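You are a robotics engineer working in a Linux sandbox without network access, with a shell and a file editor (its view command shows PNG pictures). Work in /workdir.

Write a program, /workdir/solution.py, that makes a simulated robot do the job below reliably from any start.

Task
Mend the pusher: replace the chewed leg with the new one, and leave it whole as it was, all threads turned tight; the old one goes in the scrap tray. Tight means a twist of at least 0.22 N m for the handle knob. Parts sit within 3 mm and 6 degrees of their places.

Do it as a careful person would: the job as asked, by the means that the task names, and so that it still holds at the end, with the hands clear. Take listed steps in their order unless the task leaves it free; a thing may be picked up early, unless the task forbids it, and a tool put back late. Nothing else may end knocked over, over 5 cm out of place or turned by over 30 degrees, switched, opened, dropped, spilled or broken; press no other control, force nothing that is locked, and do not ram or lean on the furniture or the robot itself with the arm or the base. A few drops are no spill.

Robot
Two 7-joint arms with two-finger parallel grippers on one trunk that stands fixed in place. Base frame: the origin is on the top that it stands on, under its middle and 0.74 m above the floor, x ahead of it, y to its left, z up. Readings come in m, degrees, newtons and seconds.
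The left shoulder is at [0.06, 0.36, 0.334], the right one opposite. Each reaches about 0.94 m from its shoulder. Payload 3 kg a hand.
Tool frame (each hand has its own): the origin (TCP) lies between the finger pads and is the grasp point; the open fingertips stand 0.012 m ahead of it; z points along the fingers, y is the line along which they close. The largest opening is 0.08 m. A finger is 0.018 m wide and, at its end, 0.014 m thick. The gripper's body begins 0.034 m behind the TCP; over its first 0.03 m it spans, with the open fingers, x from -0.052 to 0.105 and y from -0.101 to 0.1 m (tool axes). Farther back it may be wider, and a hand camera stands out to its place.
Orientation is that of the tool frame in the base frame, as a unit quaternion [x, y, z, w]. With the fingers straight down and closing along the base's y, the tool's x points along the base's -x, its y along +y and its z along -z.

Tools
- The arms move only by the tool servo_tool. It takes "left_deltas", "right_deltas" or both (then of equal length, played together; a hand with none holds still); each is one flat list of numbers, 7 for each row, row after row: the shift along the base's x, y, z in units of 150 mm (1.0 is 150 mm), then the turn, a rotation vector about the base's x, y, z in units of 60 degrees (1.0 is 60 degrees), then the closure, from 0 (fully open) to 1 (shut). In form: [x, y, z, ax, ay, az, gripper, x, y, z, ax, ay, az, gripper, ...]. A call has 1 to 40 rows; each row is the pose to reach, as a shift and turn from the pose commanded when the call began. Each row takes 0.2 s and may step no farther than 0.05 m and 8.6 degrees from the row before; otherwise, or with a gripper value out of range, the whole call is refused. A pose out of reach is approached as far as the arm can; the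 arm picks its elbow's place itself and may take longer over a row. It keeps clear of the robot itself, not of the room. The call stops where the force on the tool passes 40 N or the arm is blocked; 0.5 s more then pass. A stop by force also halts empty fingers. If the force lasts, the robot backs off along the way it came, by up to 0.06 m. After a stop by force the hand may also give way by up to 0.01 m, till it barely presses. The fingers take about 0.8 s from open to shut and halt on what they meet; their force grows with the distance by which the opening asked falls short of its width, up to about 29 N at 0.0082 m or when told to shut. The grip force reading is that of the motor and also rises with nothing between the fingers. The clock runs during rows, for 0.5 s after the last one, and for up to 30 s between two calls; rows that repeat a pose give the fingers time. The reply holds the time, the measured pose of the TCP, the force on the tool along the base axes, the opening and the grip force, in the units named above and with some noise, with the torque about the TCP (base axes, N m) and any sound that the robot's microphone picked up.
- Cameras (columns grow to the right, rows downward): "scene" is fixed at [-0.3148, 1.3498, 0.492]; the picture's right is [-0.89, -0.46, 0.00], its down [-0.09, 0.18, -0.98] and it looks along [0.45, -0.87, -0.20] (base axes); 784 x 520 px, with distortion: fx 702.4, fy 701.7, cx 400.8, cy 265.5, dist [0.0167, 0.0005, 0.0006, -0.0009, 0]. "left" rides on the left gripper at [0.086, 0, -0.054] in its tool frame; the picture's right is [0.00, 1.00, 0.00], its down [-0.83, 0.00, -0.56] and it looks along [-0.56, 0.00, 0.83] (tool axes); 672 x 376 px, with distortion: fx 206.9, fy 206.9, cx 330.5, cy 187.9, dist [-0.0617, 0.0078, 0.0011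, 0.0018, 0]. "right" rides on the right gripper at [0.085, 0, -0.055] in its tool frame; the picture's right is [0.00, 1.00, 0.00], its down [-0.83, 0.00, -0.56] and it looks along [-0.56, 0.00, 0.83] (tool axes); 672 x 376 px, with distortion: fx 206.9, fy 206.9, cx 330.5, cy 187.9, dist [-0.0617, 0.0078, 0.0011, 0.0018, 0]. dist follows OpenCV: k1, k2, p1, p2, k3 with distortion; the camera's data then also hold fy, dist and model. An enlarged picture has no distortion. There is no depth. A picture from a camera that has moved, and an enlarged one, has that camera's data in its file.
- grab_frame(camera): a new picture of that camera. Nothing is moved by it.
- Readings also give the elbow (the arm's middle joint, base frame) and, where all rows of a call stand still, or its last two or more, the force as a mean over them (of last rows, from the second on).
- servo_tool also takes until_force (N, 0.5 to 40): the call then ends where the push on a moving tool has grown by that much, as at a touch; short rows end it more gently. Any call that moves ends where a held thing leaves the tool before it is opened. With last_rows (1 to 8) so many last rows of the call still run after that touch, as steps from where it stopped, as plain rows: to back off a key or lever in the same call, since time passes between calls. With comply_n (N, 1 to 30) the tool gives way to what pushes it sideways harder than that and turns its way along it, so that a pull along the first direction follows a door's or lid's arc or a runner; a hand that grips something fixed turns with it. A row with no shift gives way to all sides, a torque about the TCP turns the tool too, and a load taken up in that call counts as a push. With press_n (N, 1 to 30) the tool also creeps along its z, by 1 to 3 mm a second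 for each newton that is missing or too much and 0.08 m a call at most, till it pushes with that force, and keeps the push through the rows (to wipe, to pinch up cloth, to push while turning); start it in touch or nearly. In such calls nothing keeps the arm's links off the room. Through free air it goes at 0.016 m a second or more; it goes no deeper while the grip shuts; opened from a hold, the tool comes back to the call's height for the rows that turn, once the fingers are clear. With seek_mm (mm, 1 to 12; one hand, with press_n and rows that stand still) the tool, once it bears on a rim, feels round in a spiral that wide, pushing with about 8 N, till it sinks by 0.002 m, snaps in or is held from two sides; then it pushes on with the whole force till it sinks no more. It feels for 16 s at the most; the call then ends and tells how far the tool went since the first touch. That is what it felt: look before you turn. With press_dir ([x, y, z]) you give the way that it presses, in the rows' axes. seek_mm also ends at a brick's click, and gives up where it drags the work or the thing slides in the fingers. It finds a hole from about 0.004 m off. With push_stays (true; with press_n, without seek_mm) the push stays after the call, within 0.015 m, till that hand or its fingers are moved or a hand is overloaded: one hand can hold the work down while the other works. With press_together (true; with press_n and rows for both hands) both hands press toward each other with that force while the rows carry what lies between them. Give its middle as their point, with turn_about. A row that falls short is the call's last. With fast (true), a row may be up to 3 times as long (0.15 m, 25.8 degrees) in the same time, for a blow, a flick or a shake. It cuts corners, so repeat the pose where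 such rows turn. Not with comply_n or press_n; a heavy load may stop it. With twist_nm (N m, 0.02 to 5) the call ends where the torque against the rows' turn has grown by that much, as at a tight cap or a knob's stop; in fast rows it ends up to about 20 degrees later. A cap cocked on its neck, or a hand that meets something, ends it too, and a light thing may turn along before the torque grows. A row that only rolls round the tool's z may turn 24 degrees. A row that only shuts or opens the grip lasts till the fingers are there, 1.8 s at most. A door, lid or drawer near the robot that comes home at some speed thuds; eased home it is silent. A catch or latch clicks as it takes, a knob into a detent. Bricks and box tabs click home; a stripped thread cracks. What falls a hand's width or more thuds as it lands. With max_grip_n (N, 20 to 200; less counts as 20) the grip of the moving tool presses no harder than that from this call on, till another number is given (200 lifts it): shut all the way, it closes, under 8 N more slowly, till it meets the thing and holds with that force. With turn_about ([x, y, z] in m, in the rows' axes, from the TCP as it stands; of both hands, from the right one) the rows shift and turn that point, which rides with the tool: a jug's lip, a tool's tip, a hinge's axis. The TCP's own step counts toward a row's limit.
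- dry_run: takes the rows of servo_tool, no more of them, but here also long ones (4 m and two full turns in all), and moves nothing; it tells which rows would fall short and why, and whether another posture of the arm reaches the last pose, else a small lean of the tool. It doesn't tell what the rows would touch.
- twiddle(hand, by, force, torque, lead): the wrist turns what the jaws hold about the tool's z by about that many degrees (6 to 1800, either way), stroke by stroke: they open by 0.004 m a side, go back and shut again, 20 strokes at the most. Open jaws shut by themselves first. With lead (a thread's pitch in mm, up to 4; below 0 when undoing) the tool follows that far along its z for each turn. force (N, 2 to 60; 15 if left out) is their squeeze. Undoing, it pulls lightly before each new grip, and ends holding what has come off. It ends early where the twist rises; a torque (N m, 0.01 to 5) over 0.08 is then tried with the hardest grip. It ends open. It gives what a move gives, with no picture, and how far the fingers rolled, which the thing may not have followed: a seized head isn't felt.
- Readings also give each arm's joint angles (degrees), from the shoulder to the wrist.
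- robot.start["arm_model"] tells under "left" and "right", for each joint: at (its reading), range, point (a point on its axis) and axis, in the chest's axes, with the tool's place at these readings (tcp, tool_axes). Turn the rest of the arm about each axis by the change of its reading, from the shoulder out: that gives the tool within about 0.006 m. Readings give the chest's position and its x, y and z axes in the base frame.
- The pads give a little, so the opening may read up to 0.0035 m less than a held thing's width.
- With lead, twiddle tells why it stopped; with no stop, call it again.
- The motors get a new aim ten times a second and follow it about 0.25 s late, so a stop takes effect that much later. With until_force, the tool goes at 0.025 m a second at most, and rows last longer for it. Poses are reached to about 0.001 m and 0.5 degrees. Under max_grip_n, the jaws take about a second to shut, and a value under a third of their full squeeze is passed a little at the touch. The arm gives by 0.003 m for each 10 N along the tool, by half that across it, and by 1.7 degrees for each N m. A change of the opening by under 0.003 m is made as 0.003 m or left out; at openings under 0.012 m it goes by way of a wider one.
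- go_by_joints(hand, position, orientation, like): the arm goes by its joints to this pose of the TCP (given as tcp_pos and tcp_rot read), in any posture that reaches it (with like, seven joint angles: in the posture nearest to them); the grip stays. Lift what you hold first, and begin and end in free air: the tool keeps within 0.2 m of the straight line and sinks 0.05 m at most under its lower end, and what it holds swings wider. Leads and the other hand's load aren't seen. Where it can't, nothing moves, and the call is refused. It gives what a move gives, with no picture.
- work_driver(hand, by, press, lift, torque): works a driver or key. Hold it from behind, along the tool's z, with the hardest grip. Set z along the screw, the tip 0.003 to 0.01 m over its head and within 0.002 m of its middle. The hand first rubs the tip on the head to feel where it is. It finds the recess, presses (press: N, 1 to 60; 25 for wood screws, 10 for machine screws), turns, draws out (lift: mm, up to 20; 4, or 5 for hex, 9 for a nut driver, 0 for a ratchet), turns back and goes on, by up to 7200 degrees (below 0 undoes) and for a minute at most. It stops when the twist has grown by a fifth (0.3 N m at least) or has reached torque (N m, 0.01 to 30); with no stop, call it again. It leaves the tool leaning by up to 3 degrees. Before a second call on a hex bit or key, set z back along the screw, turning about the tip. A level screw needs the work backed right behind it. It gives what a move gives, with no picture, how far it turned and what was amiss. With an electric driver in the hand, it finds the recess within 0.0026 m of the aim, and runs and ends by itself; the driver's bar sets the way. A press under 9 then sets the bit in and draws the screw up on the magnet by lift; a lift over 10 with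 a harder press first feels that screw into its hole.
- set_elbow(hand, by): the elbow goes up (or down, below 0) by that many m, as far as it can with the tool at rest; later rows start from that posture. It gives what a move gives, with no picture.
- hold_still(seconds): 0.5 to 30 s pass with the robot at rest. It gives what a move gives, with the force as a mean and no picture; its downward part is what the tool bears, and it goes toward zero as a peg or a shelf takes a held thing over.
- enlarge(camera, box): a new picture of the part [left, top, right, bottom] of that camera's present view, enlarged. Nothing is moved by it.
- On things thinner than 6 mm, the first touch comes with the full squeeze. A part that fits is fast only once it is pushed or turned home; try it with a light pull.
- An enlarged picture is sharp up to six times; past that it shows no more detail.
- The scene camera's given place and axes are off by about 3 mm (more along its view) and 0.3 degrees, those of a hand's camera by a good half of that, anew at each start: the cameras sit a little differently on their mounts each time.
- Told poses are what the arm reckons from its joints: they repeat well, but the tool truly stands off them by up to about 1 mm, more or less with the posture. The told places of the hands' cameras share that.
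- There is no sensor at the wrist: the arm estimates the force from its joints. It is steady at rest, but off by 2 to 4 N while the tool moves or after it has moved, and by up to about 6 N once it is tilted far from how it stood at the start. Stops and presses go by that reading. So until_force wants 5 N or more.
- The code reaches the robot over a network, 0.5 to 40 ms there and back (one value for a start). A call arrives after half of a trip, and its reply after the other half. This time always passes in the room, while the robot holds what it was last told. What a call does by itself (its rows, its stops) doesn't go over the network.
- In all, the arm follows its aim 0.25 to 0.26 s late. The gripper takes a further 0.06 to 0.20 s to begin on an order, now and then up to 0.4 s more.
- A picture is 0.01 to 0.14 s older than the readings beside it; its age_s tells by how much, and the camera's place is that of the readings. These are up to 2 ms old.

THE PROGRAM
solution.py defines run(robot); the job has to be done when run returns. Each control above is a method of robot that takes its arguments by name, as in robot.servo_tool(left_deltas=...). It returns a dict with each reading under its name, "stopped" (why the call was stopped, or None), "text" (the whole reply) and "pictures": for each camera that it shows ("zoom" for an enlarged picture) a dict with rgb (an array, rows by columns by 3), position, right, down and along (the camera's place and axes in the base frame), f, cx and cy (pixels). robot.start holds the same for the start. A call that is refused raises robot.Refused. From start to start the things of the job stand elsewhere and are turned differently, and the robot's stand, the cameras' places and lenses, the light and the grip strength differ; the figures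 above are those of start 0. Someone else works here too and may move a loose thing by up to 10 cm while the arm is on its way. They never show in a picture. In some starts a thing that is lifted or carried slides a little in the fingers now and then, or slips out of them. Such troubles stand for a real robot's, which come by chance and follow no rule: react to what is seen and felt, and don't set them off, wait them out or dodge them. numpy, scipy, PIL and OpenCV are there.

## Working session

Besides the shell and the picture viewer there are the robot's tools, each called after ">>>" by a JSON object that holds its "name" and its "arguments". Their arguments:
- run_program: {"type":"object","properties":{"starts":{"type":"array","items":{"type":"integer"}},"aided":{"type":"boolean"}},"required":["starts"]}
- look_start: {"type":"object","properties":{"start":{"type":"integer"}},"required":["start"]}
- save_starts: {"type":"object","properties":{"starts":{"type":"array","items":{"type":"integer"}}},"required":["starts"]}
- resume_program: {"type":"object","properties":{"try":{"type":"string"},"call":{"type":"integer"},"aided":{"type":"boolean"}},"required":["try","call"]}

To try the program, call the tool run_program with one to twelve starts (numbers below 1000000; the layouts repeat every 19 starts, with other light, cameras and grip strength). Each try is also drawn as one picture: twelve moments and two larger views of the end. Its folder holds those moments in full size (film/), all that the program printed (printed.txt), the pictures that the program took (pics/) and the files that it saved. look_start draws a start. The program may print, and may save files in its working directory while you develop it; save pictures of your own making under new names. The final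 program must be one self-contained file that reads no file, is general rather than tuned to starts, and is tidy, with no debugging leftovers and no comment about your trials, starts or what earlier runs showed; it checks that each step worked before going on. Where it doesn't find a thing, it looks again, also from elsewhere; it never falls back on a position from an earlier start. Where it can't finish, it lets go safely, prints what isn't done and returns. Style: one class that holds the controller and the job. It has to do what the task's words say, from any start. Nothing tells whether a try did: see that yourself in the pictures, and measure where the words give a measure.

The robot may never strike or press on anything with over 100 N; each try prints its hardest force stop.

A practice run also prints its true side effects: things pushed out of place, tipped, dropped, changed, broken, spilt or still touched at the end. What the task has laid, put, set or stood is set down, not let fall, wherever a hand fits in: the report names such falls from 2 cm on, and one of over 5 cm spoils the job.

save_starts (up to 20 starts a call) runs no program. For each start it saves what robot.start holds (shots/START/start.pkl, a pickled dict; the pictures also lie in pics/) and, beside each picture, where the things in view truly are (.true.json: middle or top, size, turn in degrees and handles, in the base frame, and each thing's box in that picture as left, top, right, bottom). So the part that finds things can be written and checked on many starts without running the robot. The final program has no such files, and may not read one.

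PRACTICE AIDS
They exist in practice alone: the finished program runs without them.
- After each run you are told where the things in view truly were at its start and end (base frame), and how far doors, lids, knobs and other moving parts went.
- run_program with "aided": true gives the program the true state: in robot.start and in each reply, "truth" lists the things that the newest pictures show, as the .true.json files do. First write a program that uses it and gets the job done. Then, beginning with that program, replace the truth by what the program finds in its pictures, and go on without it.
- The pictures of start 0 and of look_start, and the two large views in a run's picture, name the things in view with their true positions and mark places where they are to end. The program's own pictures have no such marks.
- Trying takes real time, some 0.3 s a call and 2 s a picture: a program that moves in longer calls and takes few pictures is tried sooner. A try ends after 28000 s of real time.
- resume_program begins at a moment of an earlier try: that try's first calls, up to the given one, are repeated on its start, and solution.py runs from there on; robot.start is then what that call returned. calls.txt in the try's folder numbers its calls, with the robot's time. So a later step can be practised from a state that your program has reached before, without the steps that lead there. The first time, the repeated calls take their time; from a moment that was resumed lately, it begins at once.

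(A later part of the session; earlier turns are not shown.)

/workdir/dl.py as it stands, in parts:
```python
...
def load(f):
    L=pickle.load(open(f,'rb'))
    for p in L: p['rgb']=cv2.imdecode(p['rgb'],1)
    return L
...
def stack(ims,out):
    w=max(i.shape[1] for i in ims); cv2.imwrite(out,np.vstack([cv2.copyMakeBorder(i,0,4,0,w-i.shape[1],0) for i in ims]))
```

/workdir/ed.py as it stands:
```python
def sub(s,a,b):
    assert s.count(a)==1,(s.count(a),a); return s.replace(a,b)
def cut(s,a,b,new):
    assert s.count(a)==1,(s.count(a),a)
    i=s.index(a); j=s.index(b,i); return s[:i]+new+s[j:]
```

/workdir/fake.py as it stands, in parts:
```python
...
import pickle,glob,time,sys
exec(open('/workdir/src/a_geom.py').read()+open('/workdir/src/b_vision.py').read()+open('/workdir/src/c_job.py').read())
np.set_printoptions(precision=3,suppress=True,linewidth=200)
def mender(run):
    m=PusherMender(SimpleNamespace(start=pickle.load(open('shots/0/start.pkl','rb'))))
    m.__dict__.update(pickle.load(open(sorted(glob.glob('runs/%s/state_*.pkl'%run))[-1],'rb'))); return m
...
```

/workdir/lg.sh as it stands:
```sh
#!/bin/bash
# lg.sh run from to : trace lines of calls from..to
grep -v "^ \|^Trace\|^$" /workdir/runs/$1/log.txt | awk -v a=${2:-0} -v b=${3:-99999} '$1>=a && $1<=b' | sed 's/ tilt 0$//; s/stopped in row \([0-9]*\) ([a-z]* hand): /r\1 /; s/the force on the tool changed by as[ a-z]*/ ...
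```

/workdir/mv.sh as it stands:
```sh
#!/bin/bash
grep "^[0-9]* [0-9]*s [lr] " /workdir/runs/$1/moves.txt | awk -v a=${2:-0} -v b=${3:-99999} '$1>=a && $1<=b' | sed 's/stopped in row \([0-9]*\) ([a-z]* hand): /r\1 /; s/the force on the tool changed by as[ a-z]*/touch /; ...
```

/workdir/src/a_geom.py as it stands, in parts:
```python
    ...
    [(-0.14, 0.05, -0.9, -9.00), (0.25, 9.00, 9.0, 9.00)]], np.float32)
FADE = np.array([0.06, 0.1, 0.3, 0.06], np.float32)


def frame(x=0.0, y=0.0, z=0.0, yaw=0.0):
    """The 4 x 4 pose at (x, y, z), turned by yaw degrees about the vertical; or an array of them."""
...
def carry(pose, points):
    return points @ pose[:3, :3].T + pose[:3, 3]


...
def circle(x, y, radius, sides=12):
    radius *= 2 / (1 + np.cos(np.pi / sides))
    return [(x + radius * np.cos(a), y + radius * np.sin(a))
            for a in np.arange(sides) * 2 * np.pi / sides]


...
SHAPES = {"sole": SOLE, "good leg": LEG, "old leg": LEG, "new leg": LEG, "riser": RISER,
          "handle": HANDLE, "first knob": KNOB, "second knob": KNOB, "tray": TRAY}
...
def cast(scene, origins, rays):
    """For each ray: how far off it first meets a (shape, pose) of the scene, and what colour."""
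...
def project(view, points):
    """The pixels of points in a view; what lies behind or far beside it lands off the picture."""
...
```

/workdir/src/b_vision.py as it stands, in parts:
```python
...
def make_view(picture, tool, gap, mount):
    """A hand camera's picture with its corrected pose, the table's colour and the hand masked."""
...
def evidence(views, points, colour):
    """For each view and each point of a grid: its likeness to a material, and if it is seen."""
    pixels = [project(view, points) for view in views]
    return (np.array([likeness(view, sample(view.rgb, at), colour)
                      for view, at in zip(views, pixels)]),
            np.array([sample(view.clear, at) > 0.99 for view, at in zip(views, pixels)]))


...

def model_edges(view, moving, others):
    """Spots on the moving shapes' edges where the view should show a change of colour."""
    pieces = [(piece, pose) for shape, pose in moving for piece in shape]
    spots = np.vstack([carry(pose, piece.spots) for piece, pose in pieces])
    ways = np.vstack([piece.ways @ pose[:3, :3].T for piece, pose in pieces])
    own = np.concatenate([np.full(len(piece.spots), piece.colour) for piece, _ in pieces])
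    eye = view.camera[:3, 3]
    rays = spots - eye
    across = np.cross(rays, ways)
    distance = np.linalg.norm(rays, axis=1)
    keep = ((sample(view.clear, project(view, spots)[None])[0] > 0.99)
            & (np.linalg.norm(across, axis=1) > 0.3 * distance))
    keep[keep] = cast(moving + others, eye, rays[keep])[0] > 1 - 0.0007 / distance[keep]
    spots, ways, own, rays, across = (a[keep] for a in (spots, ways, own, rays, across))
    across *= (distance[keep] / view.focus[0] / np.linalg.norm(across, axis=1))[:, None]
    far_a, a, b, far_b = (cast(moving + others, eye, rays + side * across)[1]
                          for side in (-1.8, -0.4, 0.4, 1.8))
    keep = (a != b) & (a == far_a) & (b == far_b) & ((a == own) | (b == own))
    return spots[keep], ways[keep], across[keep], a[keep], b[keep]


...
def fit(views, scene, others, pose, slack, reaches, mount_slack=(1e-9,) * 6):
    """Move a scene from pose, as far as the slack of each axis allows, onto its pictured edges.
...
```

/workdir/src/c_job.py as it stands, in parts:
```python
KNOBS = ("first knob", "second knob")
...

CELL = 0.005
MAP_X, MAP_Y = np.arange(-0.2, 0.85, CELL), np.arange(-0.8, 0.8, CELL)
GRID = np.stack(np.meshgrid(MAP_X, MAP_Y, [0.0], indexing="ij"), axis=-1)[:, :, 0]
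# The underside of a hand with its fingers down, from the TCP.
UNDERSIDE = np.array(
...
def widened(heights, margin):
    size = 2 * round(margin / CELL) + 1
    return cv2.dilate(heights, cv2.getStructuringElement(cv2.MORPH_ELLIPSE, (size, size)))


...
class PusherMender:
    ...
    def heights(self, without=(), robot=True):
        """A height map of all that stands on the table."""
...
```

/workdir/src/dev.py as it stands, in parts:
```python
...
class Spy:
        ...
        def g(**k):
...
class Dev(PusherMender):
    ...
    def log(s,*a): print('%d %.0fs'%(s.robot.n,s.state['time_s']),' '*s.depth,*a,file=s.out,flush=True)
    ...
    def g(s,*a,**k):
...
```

```bash
cd /workdir; ./lg.sh 034_start16 40 59 | tail -22; echo; ./lg.sh 034_start10 120 140 | tail -16; ./mv.sh 034_start10 134 140; echo;  ./lg.sh 034_start12 245 255 | tail -8; tail -4 runs/034_start12/moves.txt | cut -c1-700
```

```text
43 70s     fit sole/None n1 sup 0.67 d 1.2 -1.7 1.0 | 0.0 -0.0 0.1 err 0.4 -0.8 0.6 0.4
43 70s     fit first knob/sole n3 sup 0.84 d -0.1 0.0 0.3 | -0.0 0.0 35.9 err 1.1 -0.3 1.9 0.3
45 74s    < reach_knob first knob 180.0
49 84s    < firm_turn first knob [72.2135  0.    ] gap 0.0462 0.0 z 0.0845 q [ 76  38 -15 103  14  40 -49]
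49 84s    < stroke first knob u 0 rise 0.3 (0.0) yaw 71.9 turned 72 False gap 0.0462
50 84s    fit sole/None n1 sup 0.59 d 1.1 0.3 -0.3 | 0.1 0.0 -0.1 err 0.5 -0.7 0.3 0.3
50 84s    fit first knob/sole n3 sup 0.79 d -0.0 -0.1 0.1 | 0.0 0.0 -0.0 err 1.0 -0.3 1.0 0.4
54 94s    < firm_turn first knob [71.9138  0.    ] gap 0.0462 0.0 z 0.085 q [ 73  38 -12 104  11  39 -47]
54 94s    < stroke first knob u 72 rise 0.6 (0.3) yaw 0.1 turned 72 False gap 0.0462
55 94s    fit sole/None n1 sup 0.62 d -0.6 -0.1 -0.3 | -0.0 -0.0 -0.2 err -0.1 -0.7 -0.0 0.0
55 94s    fit first knob/sole n3 sup 0.82 d -0.0 0.2 0.0 | -0.0 -0.0 0.4 err 0.5 -1.4 0.9 0.4
57 100s    < stroke first knob u 144 rise 0.9 (0.5) yaw 0.4 turned 108 False gap 0.0319
59 102s    fit sole/None n1 sup 0.45 d -2.0 -0.2 -0.5 | 0.0 0.0 1.2 err -0.1 -0.7 -0.5 0.2
59 102s    fit sole/None n3 sup 0.04 d 10.6 6.7 -0.8 | 0.0 -0.0 0.0 err 12.5 6.1 -0.8 -0.9
59 102s   SETBACK the sole is out of sight
59 102s  Traceback (most recent call last):

123 192s    < stroke first knob u 1971 rise 7.8 (6.8) yaw 34.7 turned 108 False gap 0.0322
125 194s    fit sole/None n1 sup 0.66 d -0.1 -0.1 -0.0 | 0.0 0.0 0.3 err -0.3 -0.4 -0.6 -0.6
125 194s    fit first knob/sole n3 sup 0.92 d 0.0 -0.1 0.1 | -0.0 -0.0 2.1 err 0.6 -0.3 0.7 0.2
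127 198s    < stroke first knob u 2079 rise 8.3 (7.2) yaw 0.8 turned 107 False gap 0.0318
129 199s    fit sole/None n1 sup 0.67 d -0.5 -0.0 -0.2 | -0.0 -0.0 -0.1 err -0.8 -0.4 -0.7 0.4
129 199s    fit first knob/sole n3 sup 0.89 d -0.0 -0.0 0.0 | 0.0 0.0 0.5 err 0.3 -0.3 0.8 -0.2
131 204s    < stroke first knob u 2186 rise 8.6 (7.6) yaw 36.5 turned 108 False gap 0.0322
133 205s    fit sole/None n1 sup 0.60 d 0.3 0.1 -0.3 | 0.0 0.1 0.2 err -0.4 -0.3 -1.0 -0.5
133 205s    fit first knob/sole n3 sup 0.90 d 0.1 -0.1 -0.0 | 0.0 -0.0 1.9 err 1.0 -0.1 1.1 0.5
135 210s    < stroke first knob u 2294 rise 9.0 (8.0) yaw 1.9 turned 106 False gap 0.0318
137 212s    fit first knob/right n3 sup 0.90 d 0.1 1.0 0.3 | -0.0 -0.0 -17.2 err 0.1 0.3 1.0 0.4
138 212s   < choose first knob right cost 0.5 goal [0.36 0.14] -49
138 212s   > set_down first knob r
140 212s    stop: r6 the force on the tool passed its limit  [0.3606 0.1394 0.0457] F [0.7, -0.1, -1.6] Tz -0.05
140 214s   SETBACK the right hand was stopped: r6 the force on the tool passed its limit at 40 N (the readings are from after the stop); the commanded
140 214s  Traceback (most recent call last):
134 209s r n7 3.6s to [0.2724 0.1606 0.094 ] -167.5 err [-0. 0.2 -0.2] [ 0. -0.1 -0.1] gap 0.0318 F [0.6, -0.1, -1.6] Tz -0.05 q [ 55 25 12 124 -10 32 62] {} 
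135 210s r n5 1.5s to [0.2724 0.1606 0.0943] -61.5 err [-0.5 0.4 -0.1] [-0.6 0.2 -0.1] gap 0.0318 F [-2.0, -2.1, -1.8] Tz -0.04 q [ 35 29 32 123 -27 35 -33] {} 
136 212s r n5 1.6s to [0.2723 0.1607 0.1144] -61.4 err [ 0.1 -0.1 -0.3] [0.1 0.1 0. ] gap 0.0318 F [-0.2, -0.6, -3.5] Tz -0.09 q [ 34 26 34 124 -25 37 -34] {} 
140 214s r n6 2.5s to [0.3594 0.1392 0.0372] -31.4 err [ 0.9 -0.8 -8.5] [-0. -0.1 0.1] gap 0.0389 F [0.7, -0.1, -1.6] Tz -0.05 q [ 27 39 31 117 -36 34 -66] {} r6 the force on the tool passed its limit at 40 N (the readings are fro

248 370s    fit sole/None n1 sup 0.63 d 0.9 -0.4 0.1 | 0.0 0.0 -0.1 err 0.1 -0.1 -0.5 0.1
248 370s    fit second knob/sole n3 sup 0.88 d -0.2 -0.0 -0.1 | 0.0 -0.0 4.0 err 1.2 -0.6 0.5 -0.3
250 375s    < stroke second knob u 2294 rise 8.1 (8.0) yaw 3.6 turned 104 False gap 0.032
252 376s    fit second knob/right n3 sup 0.93 d -0.0 0.4 -0.2 | 0.0 -0.0 -17.5 err -0.0 -0.1 0.4 0.4
253 376s   < choose second knob right cost 0.4 goal [0.28 0.  ] -81
253 376s   > set_down second knob r
255 379s   SETBACK the right hand was stopped: None
255 379s  Traceback (most recent call last):
right_finger_gap: 0.0398
right_grip_force: 3.3
right_joint angles: [33.6, 20.4, 19.9, 150.0, -29.7, 12.7, -28.1]
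right
```

```bash
cd /workdir && cat vl.py | head -40; cat > drops.py <<'E'
from fake import *
def views_of(shots):
    V=[]
    for p in shots:
        q=dict(p); q['rgb']=cv2.imdecode(p['rgb'],1); V.append(make_view(q,p['tool'],p['gap'],p['mount']))
    return V
def cases(pre='034'):
    for r in sorted(glob.glob('runs/%s_*'%pre)):
        S=[s for s in pickle.load(open(r+'/log.pkl','rb')) if 'drop' in s]
        for i in range(0,len(S),3): yield r[5:],S[i:i+3]
if __name__=='__main__':
    T=[]
    for r,S in cases():
        if (r[9:],S[0]['drop']) in [('13','old leg'),('13','handle'),('17','handle'),('5','handle'),('2','new leg'),('6','first knob'),('11','first knob'),('5','second knob')]:
            T.append(cv2.imdecode(S[1]['rgb'],1)[:,100:570,::-1])
    cv2.imwrite('tmp/s.png',np.vstack([np.hstack(T[:4]),np.hstack(T[4:8])]))
E
python drops.py
```

```text
import os; os.environ['OMP_NUM_THREADS']='1'; os.environ['OPENBLAS_NUM_THREADS']='1'
exec(open('/workdir/src/a_geom.py').read()+open('/workdir/src/b_vision.py').read())
from dl import logs,load,pic,rect,stack
import time,sys
def truth_poses(L):
    T={}
    for p in L:
        for t in p['truth']: T[t['name'],tuple(t.get('centre',()))]=t
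    g=lambda n:[t for k,t in T.items() if k[0]==n]
    s=g('pusher sole')[-1]; S=frame(*s['centre'][:2],0,s['yaw'])
    P={n:S@SEATS[n] for n in SEATS if n!='new leg'}
    l=max(g('leg'),key=lambda t:np.linalg.norm(t['centre'][:2]-S[:2,3])); P['new leg']=frame(*l['centre'][:2],0,l['yaw'])@frame(y=-0.005)
    t=g('scrap tray')[-1]; P['tray']=frame(*t['centre'][:2],0,t['yaw'])
    return P
def V(p,mount=np.eye(4)): return make_view(p,p['tool'],p['gap'],mount)
def err(A,B,sym=360):
    o=offset(A,B); return '[%5.1f %5.1f %5.1f %5.1f]'%(*(o[:3]*1000),(heading(B)-heading(A)+sym/2)%sym-sym/2)
def overlay(view,moving,others=[],reach=3,k=2,crop=None):
    im=cv2.resize(view.rgb[...,::-1].astype(np.uint8),None,fx=k,fy=k,interpolation=cv2.INTER_CUBIC)
    im[cv2.resize(view.clear,None,fx=k,fy=k)<0.5]//=2
    sp,pull,miss,st=measure_edges(view,moving,others,reach); px=(project(view,sp)+0.5)*k-0.5
    for p,m,s in zip(px,miss,st): cv2.circle(im,(int(round(p[0]*4)),int(round(p[1]*4))),4,(0,255,0) if s>0.5 and abs(m)<1.2 else (255,0,255) if s>0.5 else (255,80,0),-1,cv2.LINE_AA,2)
    if crop and len(px):
        c=((px.min(0)+px.max(0))/2).astype(int); return cv2.getRectSubPix(im,crop,(float(c[0]),float(c[1])))
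    return im
ON=[0.02,0.02,0.0008,0.002,0.002,0.3]
PUSHER=[(SHAPES[n],SEATS[n]) for n in SEATS if n!='new leg']
```

View /workdir/tmp/s.png

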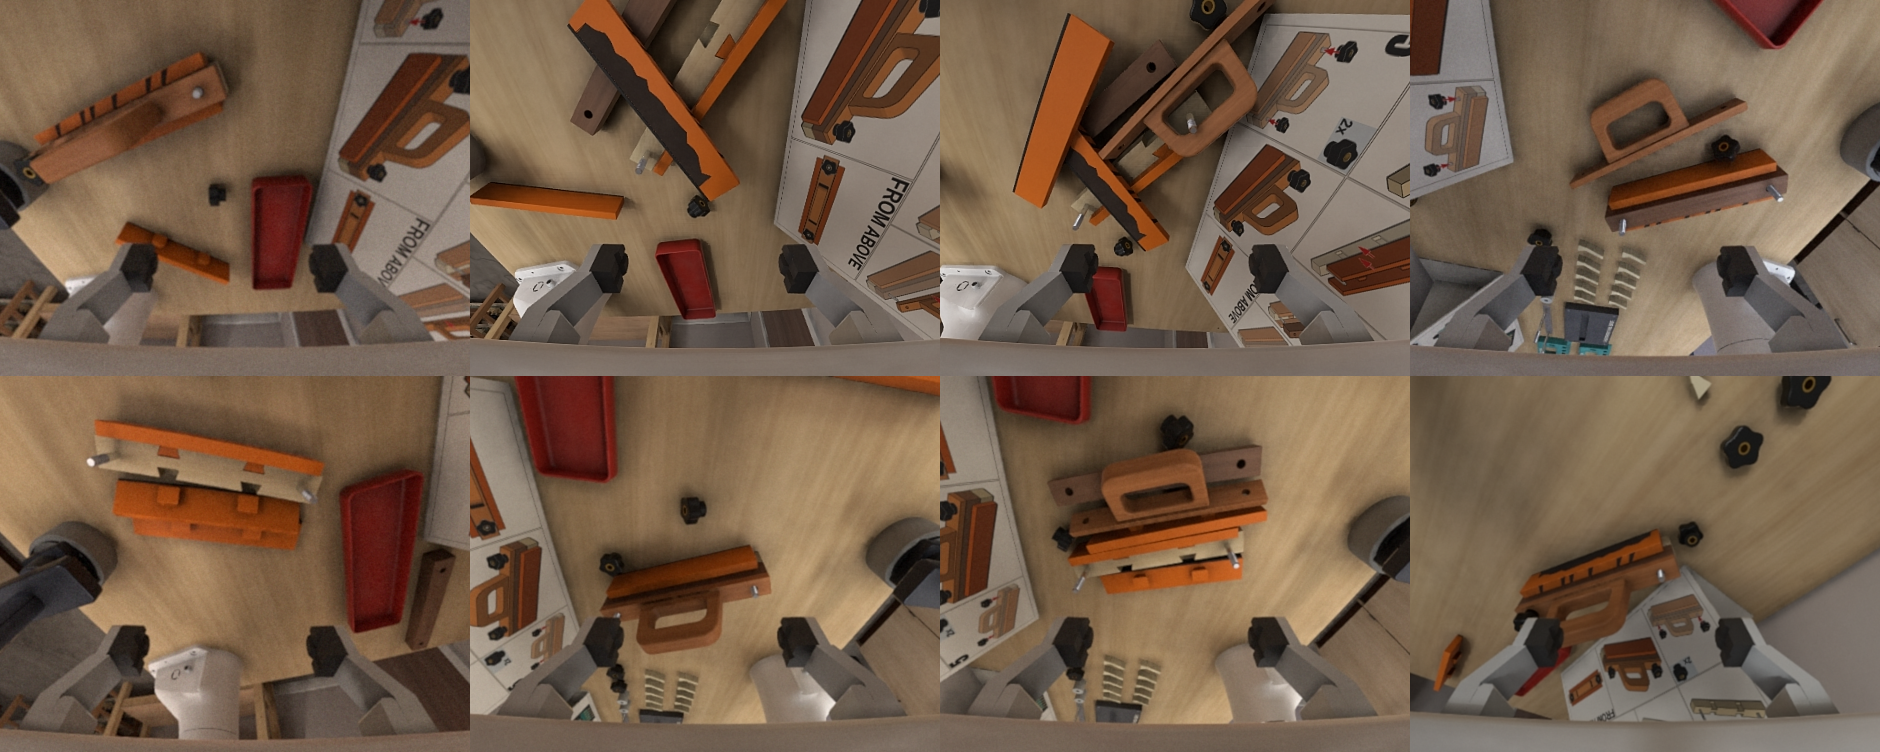

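```bash
cd /workdir && python - <<'E'
from ed import *
s=open('src/b_vision.py').read()
s=sub(s,'def model_edges(view, moving, others):','''def within(shape, points, margin):
    return np.any([(points @ piece.planes[:, :3].T + piece.planes[:, 3]).max(axis=1) < margin
                   for piece in shape], axis=0)


def search_fallen(views, shape, others, low, high):
    """Likely poses of a shape that lies anyhow: its colour fills it in all views, and ends there."""
    cell, colour, rng = 0.004, shape[0].colour, np.random.default_rng(0)
    grid = np.stack(np.meshgrid(*map(np.arange, low, high, [cell] * 3), indexing="ij"), axis=-1)
    points = grid.reshape(-1, 3)
    match, seen = (a.reshape(len(views), -1)
                   for a in evidence(views, grid.reshape(len(grid), -1, 3), colour))
    likely = (match * seen > 0.5).any(axis=0)
    for shown, view in zip(seen, views):
        eye = view.camera[:3, 3]
        depth, tint = cast(others, eye, points[likely] - eye)
        shown[likely] &= (depth > 1) & (tint != colour)
    filled = likely * ((match * seen).sum(axis=0) / (seen.sum(axis=0) + 0.3)) ** 3

    corners = np.vstack([piece.corners for piece in shape])
    probes = rng.uniform(corners.min(axis=0) - 0.012, corners.max(axis=0) + 0.012, (4000, 3))
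    probes = np.vstack([probes[within(shape, probes, 0)][:100],
                        probes[within(shape, probes, 0.012) & ~within(shape, probes, 0.005)][:100]])
    middle = probes[:100].mean(axis=0)

    def poses(trials):
        result = frame(*trials[:, :3].T)
        result[:, :3, :3] = Rotation.from_euler("xyz", trials[:, 3:], degrees=True).as_matrix()
        return result @ frame(*-middle)

    def score(trials):
        placed = poses(trials)
        cells = np.round((probes @ np.swapaxes(placed[:, :3, :3], 1, 2) + placed[:, None, :3, 3]
                          - low) / cell).astype(int)
        value = filled[np.ravel_multi_index(np.moveaxis(cells, -1, 0), grid.shape[:3], "clip")]
        value[cells[..., 2] < -1] = 0
        return value[:, :100].mean(axis=1) - 0.6 * value[:, 100:].mean(axis=1)

    found = []
    for roll in range(-180, 180, 45):
        for yaw in (0, 180):
            seeds = points[rng.choice(len(points), 1000, p=(filled + 1e-9) / (filled + 1e-9).sum())]
            trials = np.c_[seeds, rng.uniform((roll - 22, -15, yaw - 90), (roll + 22, 15, yaw + 90),
                                              (1000, 3))]
            for spread in np.geomspace(1, 0.1, 16):
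                best = trials[np.argsort(-score(trials))[:int(4 + 50 * spread)]]
                trials = np.vstack([best, best[rng.integers(len(best), size=250)] + spread
                                    * rng.normal(0, (0.012, 0.012, 0.008, 10, 5, 10), (250, 6))])
            found.append(poses(best[:1])[0])
    return found


def model_edges(view, moving, others):''')
open('src/b_vision.py','w').write(s)
E
cat > t7.py <<'E'
from drops import *
TN={"new leg":"leg","old leg":"chewed leg","riser":"riser","handle":"pusher handle","first knob":"handle knob","second knob":"handle knob"}
TC={"new leg":(0,0.005,0.0215),"old leg":(0,0.005,0.0215),"riser":(0,0,0.013),"handle":(0,0,0.038),"first knob":(0,0,0.0125),"second knob":(0,0,0.0125)}
LOOSE=(0.01,0.01,0.01,0.3,0.15,0.15)
def one(c):
    r,S=c; name=S[0]['drop']; V=views_of(S); P=S[0]['poses']; t0=time.time()
    others=[(SHAPES[n],P[n]) for n in P if n!=name]; c=P[name][:3,3]*(1,1,0)
    G=search_fallen(V,SHAPES[name],others,c+(-.25,-.25,0.002),c+(.25,.25,0.14)); t1=time.time()
    kn=name in KNOBS
    R=[fit(V,[(SHAPES[name],np.eye(4))],others,g@frame(yaw=y),LOOSE if not kn else (0.01,0.01,0.01,0.3,0.3,0.5),(7,4,3,2))[:2] for g in G for y in ((0,36) if kn else (0,))]
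    R.sort(key=lambda x:-x[1]); pose,sup=R[0]
    ce=carry(pose,np.array(TC[name])); T=[t for s in S for t in s['truth'] if t['name']==TN[name]]
    t=min(T,key=lambda t:np.linalg.norm(t['centre']-ce)); tl=lambda p:np.degrees(np.arccos(p[2,2]))
    return (r,name,pose),'%s %s sup %.2f err %s tilt %.0f/%s  next %s  t %.1f %.1f'%(r[9:],name,sup,np.round((ce-t['centre'])*1000),tl(pose),t.get('tilt'),' '.join('%.2f@%.0f'%(s,tl(p)) for p,s in R[1:5]),t1-t0,time.time()-t1)
if __name__=='__main__':
    from multiprocessing import Pool
    C=[c for c in cases() if len(sys.argv)<2 or sys.argv[1] in c[1][0]['drop']]; O=[]
    for o,l in Pool(2).imap(one,C): print(l,flush=True); O.append(o)
    pickle.dump(O,open('tmp/t7.pkl','wb'))
E
timeout 570 python t7.py
```

```text
11 first knob sup 0.86 err [ 1. -0. -1.] tilt 87/90  next 0.85@87 0.84@88 0.83@85 0.83@87  t 1.3 4.9
11 second knob sup 0.60 err [ 2.  1. -6.] tilt 112/180  next 0.54@118 0.51@95 0.49@109 0.49@113  t 1.7 3.9
11 handle sup 0.96 err [-1.  1. -0.] tilt 0/0  next 0.96@0 0.96@0 0.96@0 0.96@0  t 1.8 3.3
11 old leg sup 0.93 err [-1.  1. -2.] tilt 0/0  next 0.84@8 0.84@8 0.71@7 0.67@1  t 1.9 3.1
11 new leg sup 0.92 err [  2.  -0. -11.] tilt 91/90  next 0.91@91 0.90@91 0.83@81 0.82@91  t 1.9 2.6
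12 first knob sup 0.60 err [ 69. 280.   7.] tilt 101/180  next 0.59@92 0.57@104 0.57@95 0.35@165  t 1.4 3.3
13 first knob sup 0.24 err [ 90. 175. 106.] tilt 67/0  next 0.21@157 0.21@68 0.21@63 0.20@146  t 1.7 3.8
13 second knob sup 0.83 err [ 1. -1.  0.] tilt 94/90  next 0.82@95 0.82@94 0.80@95 0.80@86  t 1.4 4.8
13 riser sup 0.89 err [-0.  1. -1.] tilt 1/0  next 0.88@179 0.88@179 0.65@96 0.63@84  t 2.1 2.3
13 old leg sup 0.40 err [ 9.  2. -7.] tilt 13/90  next 0.33@13 0.25@13 0.22@156 0.21@11  t 1.9 3.1
13 new leg sup 0.64 err [  2.  -5. -18.] tilt 78/81  next 0.48@84 0.46@93 0.39@105 0.38@56  t 2.0 3.2
13 handle sup 0.77 err [ 2. -1. -0.] tilt 63/63  next 0.77@63 0.76@63 0.76@63 0.76@63  t 2.4 3.4
17 first knob sup 0.70 err [-230.  115.   -1.] tilt 7/90  next 0.64@5 0.64@4 0.61@94 0.60@6  t 1.4 3.9
17 second knob sup 0.35 err [-233.  -34.   -2.] tilt 130/0  next 0.33@134 0.32@131 0.30@134 0.28@163  t 1.4 3.9
17 handle sup 0.90 err [-1. -1.  0.] tilt 93/93  next 0.90@93 0.90@93 0.90@93 0.90@93  t 2.1 3.8
17 old leg sup 0.92 err [-1. -1. -1.] tilt 1/0  next 0.90@1 0.88@5 0.56@3 0.56@4  t 1.4 3.1
17 new leg sup 0.96 err [-0.  0. -1.] tilt 42/41  next 0.96@42 0.96@42 0.96@41 0.74@41  t 2.3 3.2
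17 riser sup 0.72 err [ 2. -2. -2.] tilt 172/3  next 0.68@79 0.66@79 0.66@101 0.66@79  t 2.4 2.0
2 first knob sup 0.33 err [-151. -109.  118.] tilt 109/0  next 0.33@86 0.32@88 0.31@122 0.30@121  t 1.6 3.9
2 second knob sup 0.86 err [-1.  1. -5.] tilt 87/90  next 0.84@81 0.80@81 0.80@169 0.76@79  t 1.4 3.8
2 old leg sup 0.92 err [ -0.   0. -11.] tilt 96/90  next 0.92@96 0.92@96 0.92@96 0.85@96  t 2.2 2.9
2 new leg sup 0.84 err [ 1. -0. -0.] tilt 50/52  next 0.81@49 0.71@50 0.71@50 0.65@128  t 2.0 2.8
2 riser sup 0.93 err [ 0.  0. -0.] tilt 10/10  next 0.93@170 0.70@105 0.57@98 0.56@98  t 2.6 2.4
2 handle sup 0.80 err [-0.  1. -0.] tilt 0/0  next 0.79@0 0.79@0 0.79@0 0.78@0  t 2.1 3.6
5 first knob sup 0.96 err [ 1. -0.  1.] tilt 2/0  next 0.81@1 0.69@117 0.65@23 0.65@111  t 1.3 2.7
5 second knob sup 0.86 err [ 0. -1. -1.] tilt 62/63  next 0.83@61 0.83@61 0.78@67 0.77@60  t 1.3 5.1
5 old leg sup 0.93 err [-1.  0. -1.] tilt 96/90  next 0.92@96 0.92@97 0.92@97 0.92@97  t 1.8 3.2
5 new leg sup 0.93 err [2. 0. 1.] tilt 7/7  next 0.93@7 0.93@7 0.93@7 0.89@7  t 2.0 3.2
5 riser sup 0.92 err [-0.  0. -0.] tilt 179/0  next 0.91@179 0.91@1 0.72@1 0.62@95  t 2.3 2.3
5 handle sup 0.72 err [-0. -1.  0.] tilt 55/55  next 0.72@55 0.72@55 0.71@55 0.71@55  t 1.9 3.6
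6 first knob sup 0.64 err [-41. 185.   2.] tilt 5/180  next 0.63@7 0.63@8 0.61@12 0.60@17  t 1.6 4.7
6 second knob sup 0.27 err [   9. -248.  123.] tilt 88/0  next 0.27@86 0.26@151 0.26@86 0.26@93  t 1.4 3.6
6 handle sup 0.85 err [ 1.  1. -0.] tilt 0/0  next 0.84@0 0.84@0 0.84@0 0.84@0  t 2.1 3.6
6 old leg sup 0.86 err [ 1.  1. -1.] tilt 1/0  next 0.86@1 0.66@1 0.63@1 0.62@1  t 1.7 3.1
8 first knob sup 0.79 err [119.  38.  -0.] tilt 30/180  next 0.71@18 0.68@18 0.67@15 0.62@25  t 1.6 4.2
8 second knob sup 0.55 err [  -0. -258.  121.] tilt 153/0  next 0.39@152 0.37@153 0.34@153 0.34@159  t 1.4 4.0
8 handle sup 0.86 err [-0. -0. -1.] tilt 0/0  next 0.86@0 0.86@0 0.86@0 0.86@0  t 1.8 3.2
8 old leg sup 0.91 err [-0. -0. -2.] tilt 0/0  next 0.89@0 0.88@0 0.52@8 0.52@8  t 1.8 3.4
8 new leg sup 0.76 err [  1.  -1. -10.] tilt 95/90  next 0.75@95 0.75@95 0.55@66 0.55@66  t 2.1 3.4
```

```bash
cd /workdir && python - <<'E'
from ed import *
s=open('src/b_vision.py').read()
s=cut(s,'def search_fallen(','    corners = np.vstack([piece.corners for piece in shape])','''def search_fallen(views, shape, others, ceiling):
    """Likely poses of a shape that lies anyhow under a height map: its colour fills it in all views."""
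    colour, rng = shape[0].colour, np.random.default_rng(0)
    grid = np.stack(np.meshgrid(MAP_X, MAP_Y, np.arange(0.0025, 0.15, CELL), indexing="ij"), axis=-1)
    free = grid[..., 2] < ceiling[..., None]
    points = grid[free]
    match, seen = (a.reshape(len(views), -1)[:, :len(points)] for a in evidence(
        views, np.resize(points, (len(points) // 1000 + 1, 1000, 3)), colour))
    likely = (match * seen > 0.5).any(axis=0)
    for shown, view in zip(seen, views):
        eye = view.camera[:3, 3]
        depth, tint = cast(others, eye, points[likely] - eye)
        shown[likely] &= (depth > 1) & (tint != colour)
    filled = np.zeros(free.shape)
    filled[free] = 1e-9 + likely * ((match * seen).sum(axis=0) / (seen.sum(axis=0) + 0.3)) ** 3

''')
s=sub(s,'''                          - low) / cell).astype(int)
        value = filled[np.ravel_multi_index(np.moveaxis(cells, -1, 0), grid.shape[:3], "clip")]
        value[cells[..., 2] < -1] = 0
''','''                          - grid[0, 0, 0]) / CELL).astype(int)
        value = filled.flat[np.ravel_multi_index(np.moveaxis(cells, -1, 0), free.shape, "clip")]
        value[cells[..., 2] < 0] = 0
''')
s=sub(s,"seeds = points[rng.choice(len(points), 1000, p=(filled + 1e-9) / (filled + 1e-9).sum())]","seeds = rng.choice(points, 1000, p=filled[free] / filled.sum())")
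open('src/b_vision.py','w').write(s)
s=open('src/c_job.py').read()
m='''CELL = 0.005
MAP_X, MAP_Y = np.arange(-0.2, 0.85, CELL), np.arange(-0.8, 0.8, CELL)
GRID = np.stack(np.meshgrid(MAP_X, MAP_Y, [0.0], indexing="ij"), axis=-1)[:, :, 0]
'''
s=sub(s,m,'')
open('src/c_job.py','w').write(s)
s=open('src/a_geom.py').read()
s=sub(s,"FADE = np.array([0.06, 0.1, 0.3, 0.06], np.float32)\n","FADE = np.array([0.06, 0.1, 0.3, 0.06], np.float32)\n\n# Maps of the table are indexed [x, y].\n"+m)
open('src/a_geom.py','w').write(s)
s=open('t7.py').read()
s=sub(s,"G=search_fallen(V,SHAPES[name],others,c+(-.25,-.25,0.002),c+(.25,.25,0.14)); t1=time.time()","""m=mender(r); m.holder=dict.fromkeys(P); m.local=dict(P); m.clutter*=0
    ceil=m.bare*(widened(m.heights([name],robot=False),0.03)+(0.04 if name in KNOBS else 0.09))*(np.linalg.norm(GRID-c,axis=-1)<0.3)
    G=search_fallen(V,SHAPES[name],others,ceil); t1=time.time()""")
s=sub(s,"    R.sort(","    R=[(p,s-50*max(0,-0.002-min(carry(p,q.corners)[:,2].min() for q in SHAPES[name]))) for p,s in R]\n    R.sort(")
open('t7.py','w').write(s)
E
timeout 570 python t7.py | cut -c1-110
```

```text
11 first knob sup 0.87 err [ 1. -0. -1.] tilt 87/90  next 0.87@88 0.86@88 0.86@88 0.85@87  t 1.1 5.0
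11 second knob sup 0.37 err [-275.  104.   24.] tilt 137/180  next 0.34@133 0.33@139 0.32@136 0.31@140  t 1.1 
11 handle sup 0.96 err [-1.  1. -0.] tilt 0/0  next 0.96@0 0.96@0 0.96@0 0.96@0  t 1.3 3.5
11 old leg sup 0.97 err [-1.  1. -1.] tilt 1/0  next 0.97@1 0.97@1 0.95@1 0.73@8  t 1.4 3.2
11 new leg sup 0.74 err [0. 2. 0.] tilt 88/90  next 0.71@94 0.59@92 0.45@90 0.33@88  t 1.6 3.0
12 first knob sup 0.72 err [ 72. 285.   1.] tilt 6/180  next 0.70@154 0.70@10 0.68@153 0.68@8  t 1.1 4.0
13 first knob sup 0.49 err [ 91. 291.   7.] tilt 158/0  next 0.47@159 0.47@158 0.47@95 0.45@161  t 1.0 4.2
13 second knob sup 0.83 err [ 1. -2. -0.] tilt 93/90  next 0.82@89 0.81@94 0.81@94 0.80@95  t 1.0 5.0
13 riser sup 0.88 err [-0.  1. -1.] tilt 1/0  next 0.88@179 0.88@179 0.88@1 0.88@179  t 1.3 2.2
13 old leg sup 0.35 err [ 9.  3. -7.] tilt 12/90  next 0.33@39 0.31@12 0.26@131 0.23@13  t 1.2 3.2
13 new leg sup 0.58 err [  1.  -5. -18.] tilt 77/81  next 0.51@106 0.47@92 0.44@80 0.38@115  t 1.5 3.2
13 handle sup 0.76 err [ 2. -1. -0.] tilt 63/63  next 0.76@63 0.76@63 0.76@63 0.75@63  t 1.4 3.8
17 first knob sup 0.61 err [-229.   40.   -2.] tilt 7/90  next 0.61@4 0.60@159 0.59@124 0.58@156  t 1.0 3.9
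17 second knob sup 0.26 err [-214.  -37.   20.] tilt 104/0  next 0.23@135 0.23@141 0.21@107 0.21@129  t 1.0 3.
17 handle sup 0.90 err [-1. -1.  0.] tilt 93/93  next 0.90@93 0.90@93 0.90@93 0.90@93  t 1.4 4.0
17 old leg sup 0.98 err [ 0. -3. -0.] tilt 6/0  next 0.98@6 0.90@1 0.51@127 0.49@179  t 1.4 2.9
17 new leg sup 0.96 err [-0.  0. -1.] tilt 42/41  next 0.96@42 0.95@42 0.94@42 0.74@41  t 1.3 3.1
17 riser sup 0.80 err [ 1. -0. -0.] tilt 179/3  next 0.69@4 0.68@79 0.66@101 0.63@166  t 1.5 2.0
2 first knob sup 0.36 err [-246. -149.   21.] tilt 143/0  next 0.28@149 0.26@106 0.25@90 0.25@134  t 0.9 3.7
2 second knob sup 0.81 err [1. 2. 4.] tilt 166/90  next 0.73@170 0.69@174 0.66@172 0.59@113  t 1.0 3.7
2 old leg sup 0.87 err [-1. -1. -1.] tilt 96/90  next 0.87@96 0.87@96 0.47@96 0.46@96  t 1.3 3.1
2 new leg sup 0.85 err [ 1.  0. -0.] tilt 50/52  next 0.85@50 0.68@128 0.62@50 0.61@50  t 1.5 3.1
2 riser sup 0.64 err [-1. -1.  1.] tilt 21/10  next 0.58@76 0.56@82 0.56@98 0.56@104  t 1.4 2.3
2 handle sup 0.80 err [-0.  1. -0.] tilt 0/0  next 0.80@0 0.79@0 0.79@0 0.79@0  t 1.3 3.4
5 first knob sup 0.95 err [ 1. -0.  1.] tilt 3/0  next 0.95@4 0.95@2 0.95@1 0.94@2  t 0.8 4.6
5 second knob sup 0.85 err [-0. -0. -1.] tilt 63/63  next 0.85@61 0.83@64 0.82@60 0.82@63  t 1.0 5.0
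5 old leg sup 0.90 err [-1.  0. -1.] tilt 95/90  next 0.88@94 0.85@96 0.83@87 0.83@87  t 1.3 3.0
5 new leg sup 0.93 err [2. 0. 1.] tilt 7/7  next 0.93@7 0.93@7 0.93@7 0.72@7  t 1.3 3.2
5 riser sup 0.92 err [-0.  0. -0.] tilt 179/0  next 0.92@1 0.91@179 0.47@24 0.39@95  t 1.4 2.4
5 handle sup 0.72 err [-0. -1.  0.] tilt 55/55  next 0.72@55 0.72@55 0.72@55 0.72@55  t 1.4 3.7
6 first knob sup 0.28 err [ 89. 270.   5.] tilt 132/180  next 0.23@74 0.23@142 0.22@68 0.21@84  t 1.0 3.9
6 second knob sup 0.95 err [1. 1. 0.] tilt 4/0  next 0.95@171 0.95@3 0.95@3 0.95@2  t 0.9 4.9
6 handle sup 0.85 err [ 1.  1. -0.] tilt 0/0  next 0.84@0 0.84@0 0.84@0 0.84@0  t 1.4 3.6
6 old leg sup 0.91 err [ 1.  1. -1.] tilt 1/0  next 0.89@1 0.86@1 0.86@1 0.66@1  t 1.2 3.0
8 first knob sup 0.85 err [ 1. -1. -1.] tilt 166/180  next 0.77@160 0.74@157 0.68@156 0.65@164  t 0.9 4.9
8 second knob sup 0.96 err [ 1. -1. 10.] tilt 170/0  next 0.93@2 0.92@1 0.92@1 0.92@1  t 1.0 4.7
8 handle sup 0.86 err [-0. -0. -1.] tilt 0/0  next 0.86@0 0.86@0 0.86@0 0.86@0  t 1.3 3.3
8 old leg sup 0.89 err [-0. -0. -2.] tilt 0/0  next 0.88@0 0.88@0 0.55@0 0.54@0  t 1.4 3.2
8 new leg sup 0.76 err [ 0. -2. -1.] tilt 95/90  next 0.76@95 0.75@95 0.74@95 0.56@66  t 1.6 3.1
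```

```bash
cd /workdir && cat > t8.py <<'E'
from drops import *
O={(r,n):p for r,n,p in pickle.load(open('tmp/t7.pkl','rb'))}
rows=[]
for r,S in cases():
    n=S[0]['drop']
    if r[9:]+n[0] in sys.argv[1:]:
        V=views_of(S); T=[]
        for v,s in zip(V,S):
            im=v.rgb[...,::-1].astype(np.uint8).copy()
            cv2.circle(im,project(v,O[r,n][:3,3]).astype(int).tolist(),14,(0,0,255),1)
            cv2.circle(im,project(v,S[0]['poses'][n][:3,3]).astype(int).tolist(),3,(255,0,0),-1)
            for t in S[0]['truth']+S[1]['truth']+S[2]['truth']:
                if t['name']=='handle knob': cv2.circle(im,project(v,np.array(t['centre'])).astype(int).tolist(),18,(0,255,0),1)
            T.append(im[:320,40:630])
        rows.append(np.hstack(T))
cv2.imwrite('tmp/s.png',np.vstack(rows))
E
python t8.py 12f 13f 2f 6f
```

```text
(no output)
```

View /workdir/tmp/s.png

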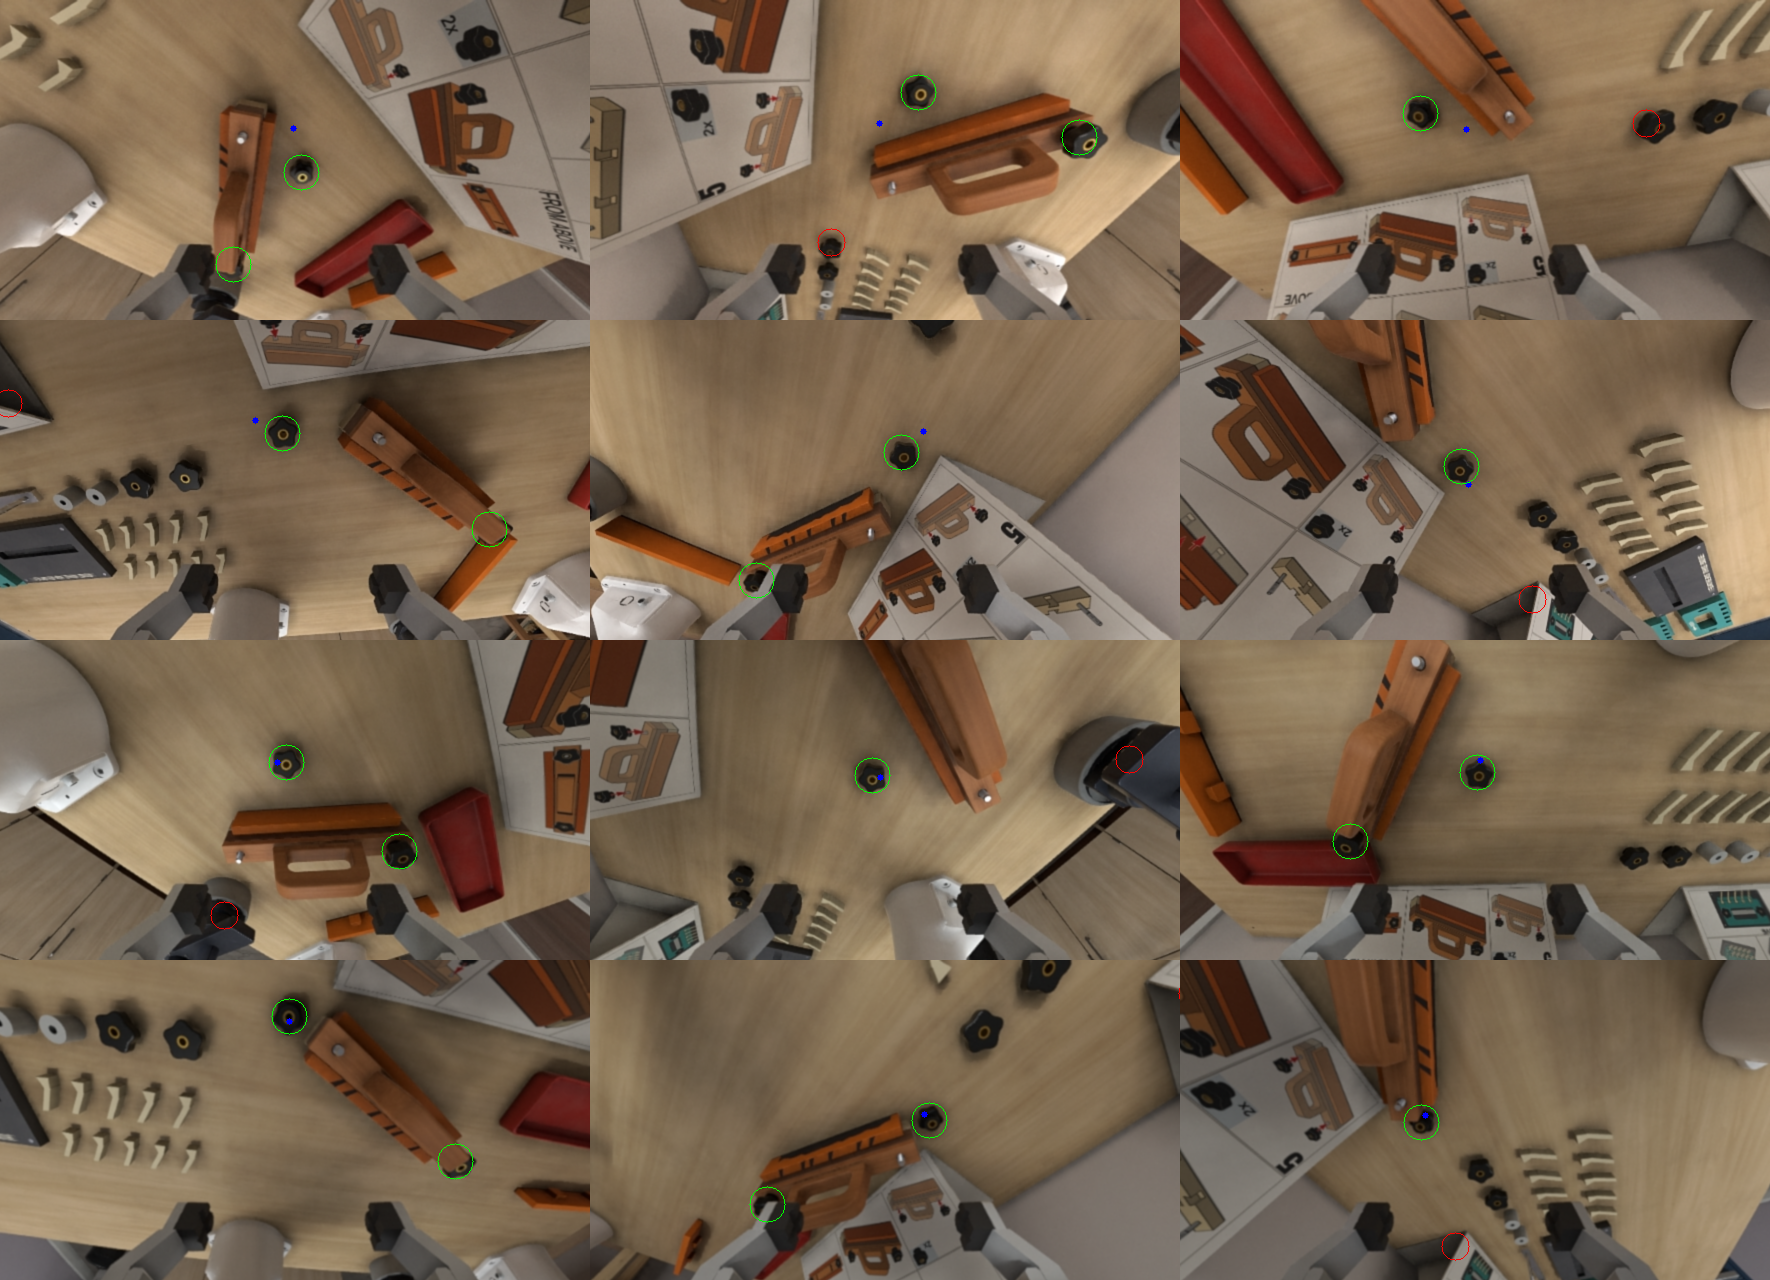

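```bash
cd /workdir && cat > t9.py <<'E'
from drops import *
T=[]
for r in ('034_start12','034_start13','034_start2','034_start6'):
    m=mender(r); im=np.zeros(m.bare.shape+(3,),np.uint8); im[m.bare]=(60,110,60); im[...,2]=np.clip(m.clutter/0.1,0,1)*255
    S=pickle.load(open('runs/%s/log.pkl'%r,'rb'))
    im=cv2.resize(im,None,fx=3,fy=3,interpolation=cv2.INTER_NEAREST)
    for t in {t['name']+str(np.round(t['centre'],2)):t for s in S[:6] for t in s['truth'] if t['name'] in('clamp knob','spacer','feather')}.values():
        cv2.circle(im,(int(((t['centre'][1]-MAP_Y[0])/CELL+.5)*3),int(((t['centre'][0]-MAP_X[0])/CELL+.5)*3)),10 if 'knob' in t['name'] else 2,(255,255,255),1)
    T.append(im[::-1,::-1][60:-60,30:-130])
cv2.imwrite('tmp/s.png',np.vstack([np.hstack(T[:2]),np.hstack(T[2:])]))
E
python t9.py
```

```text
(no output)
```

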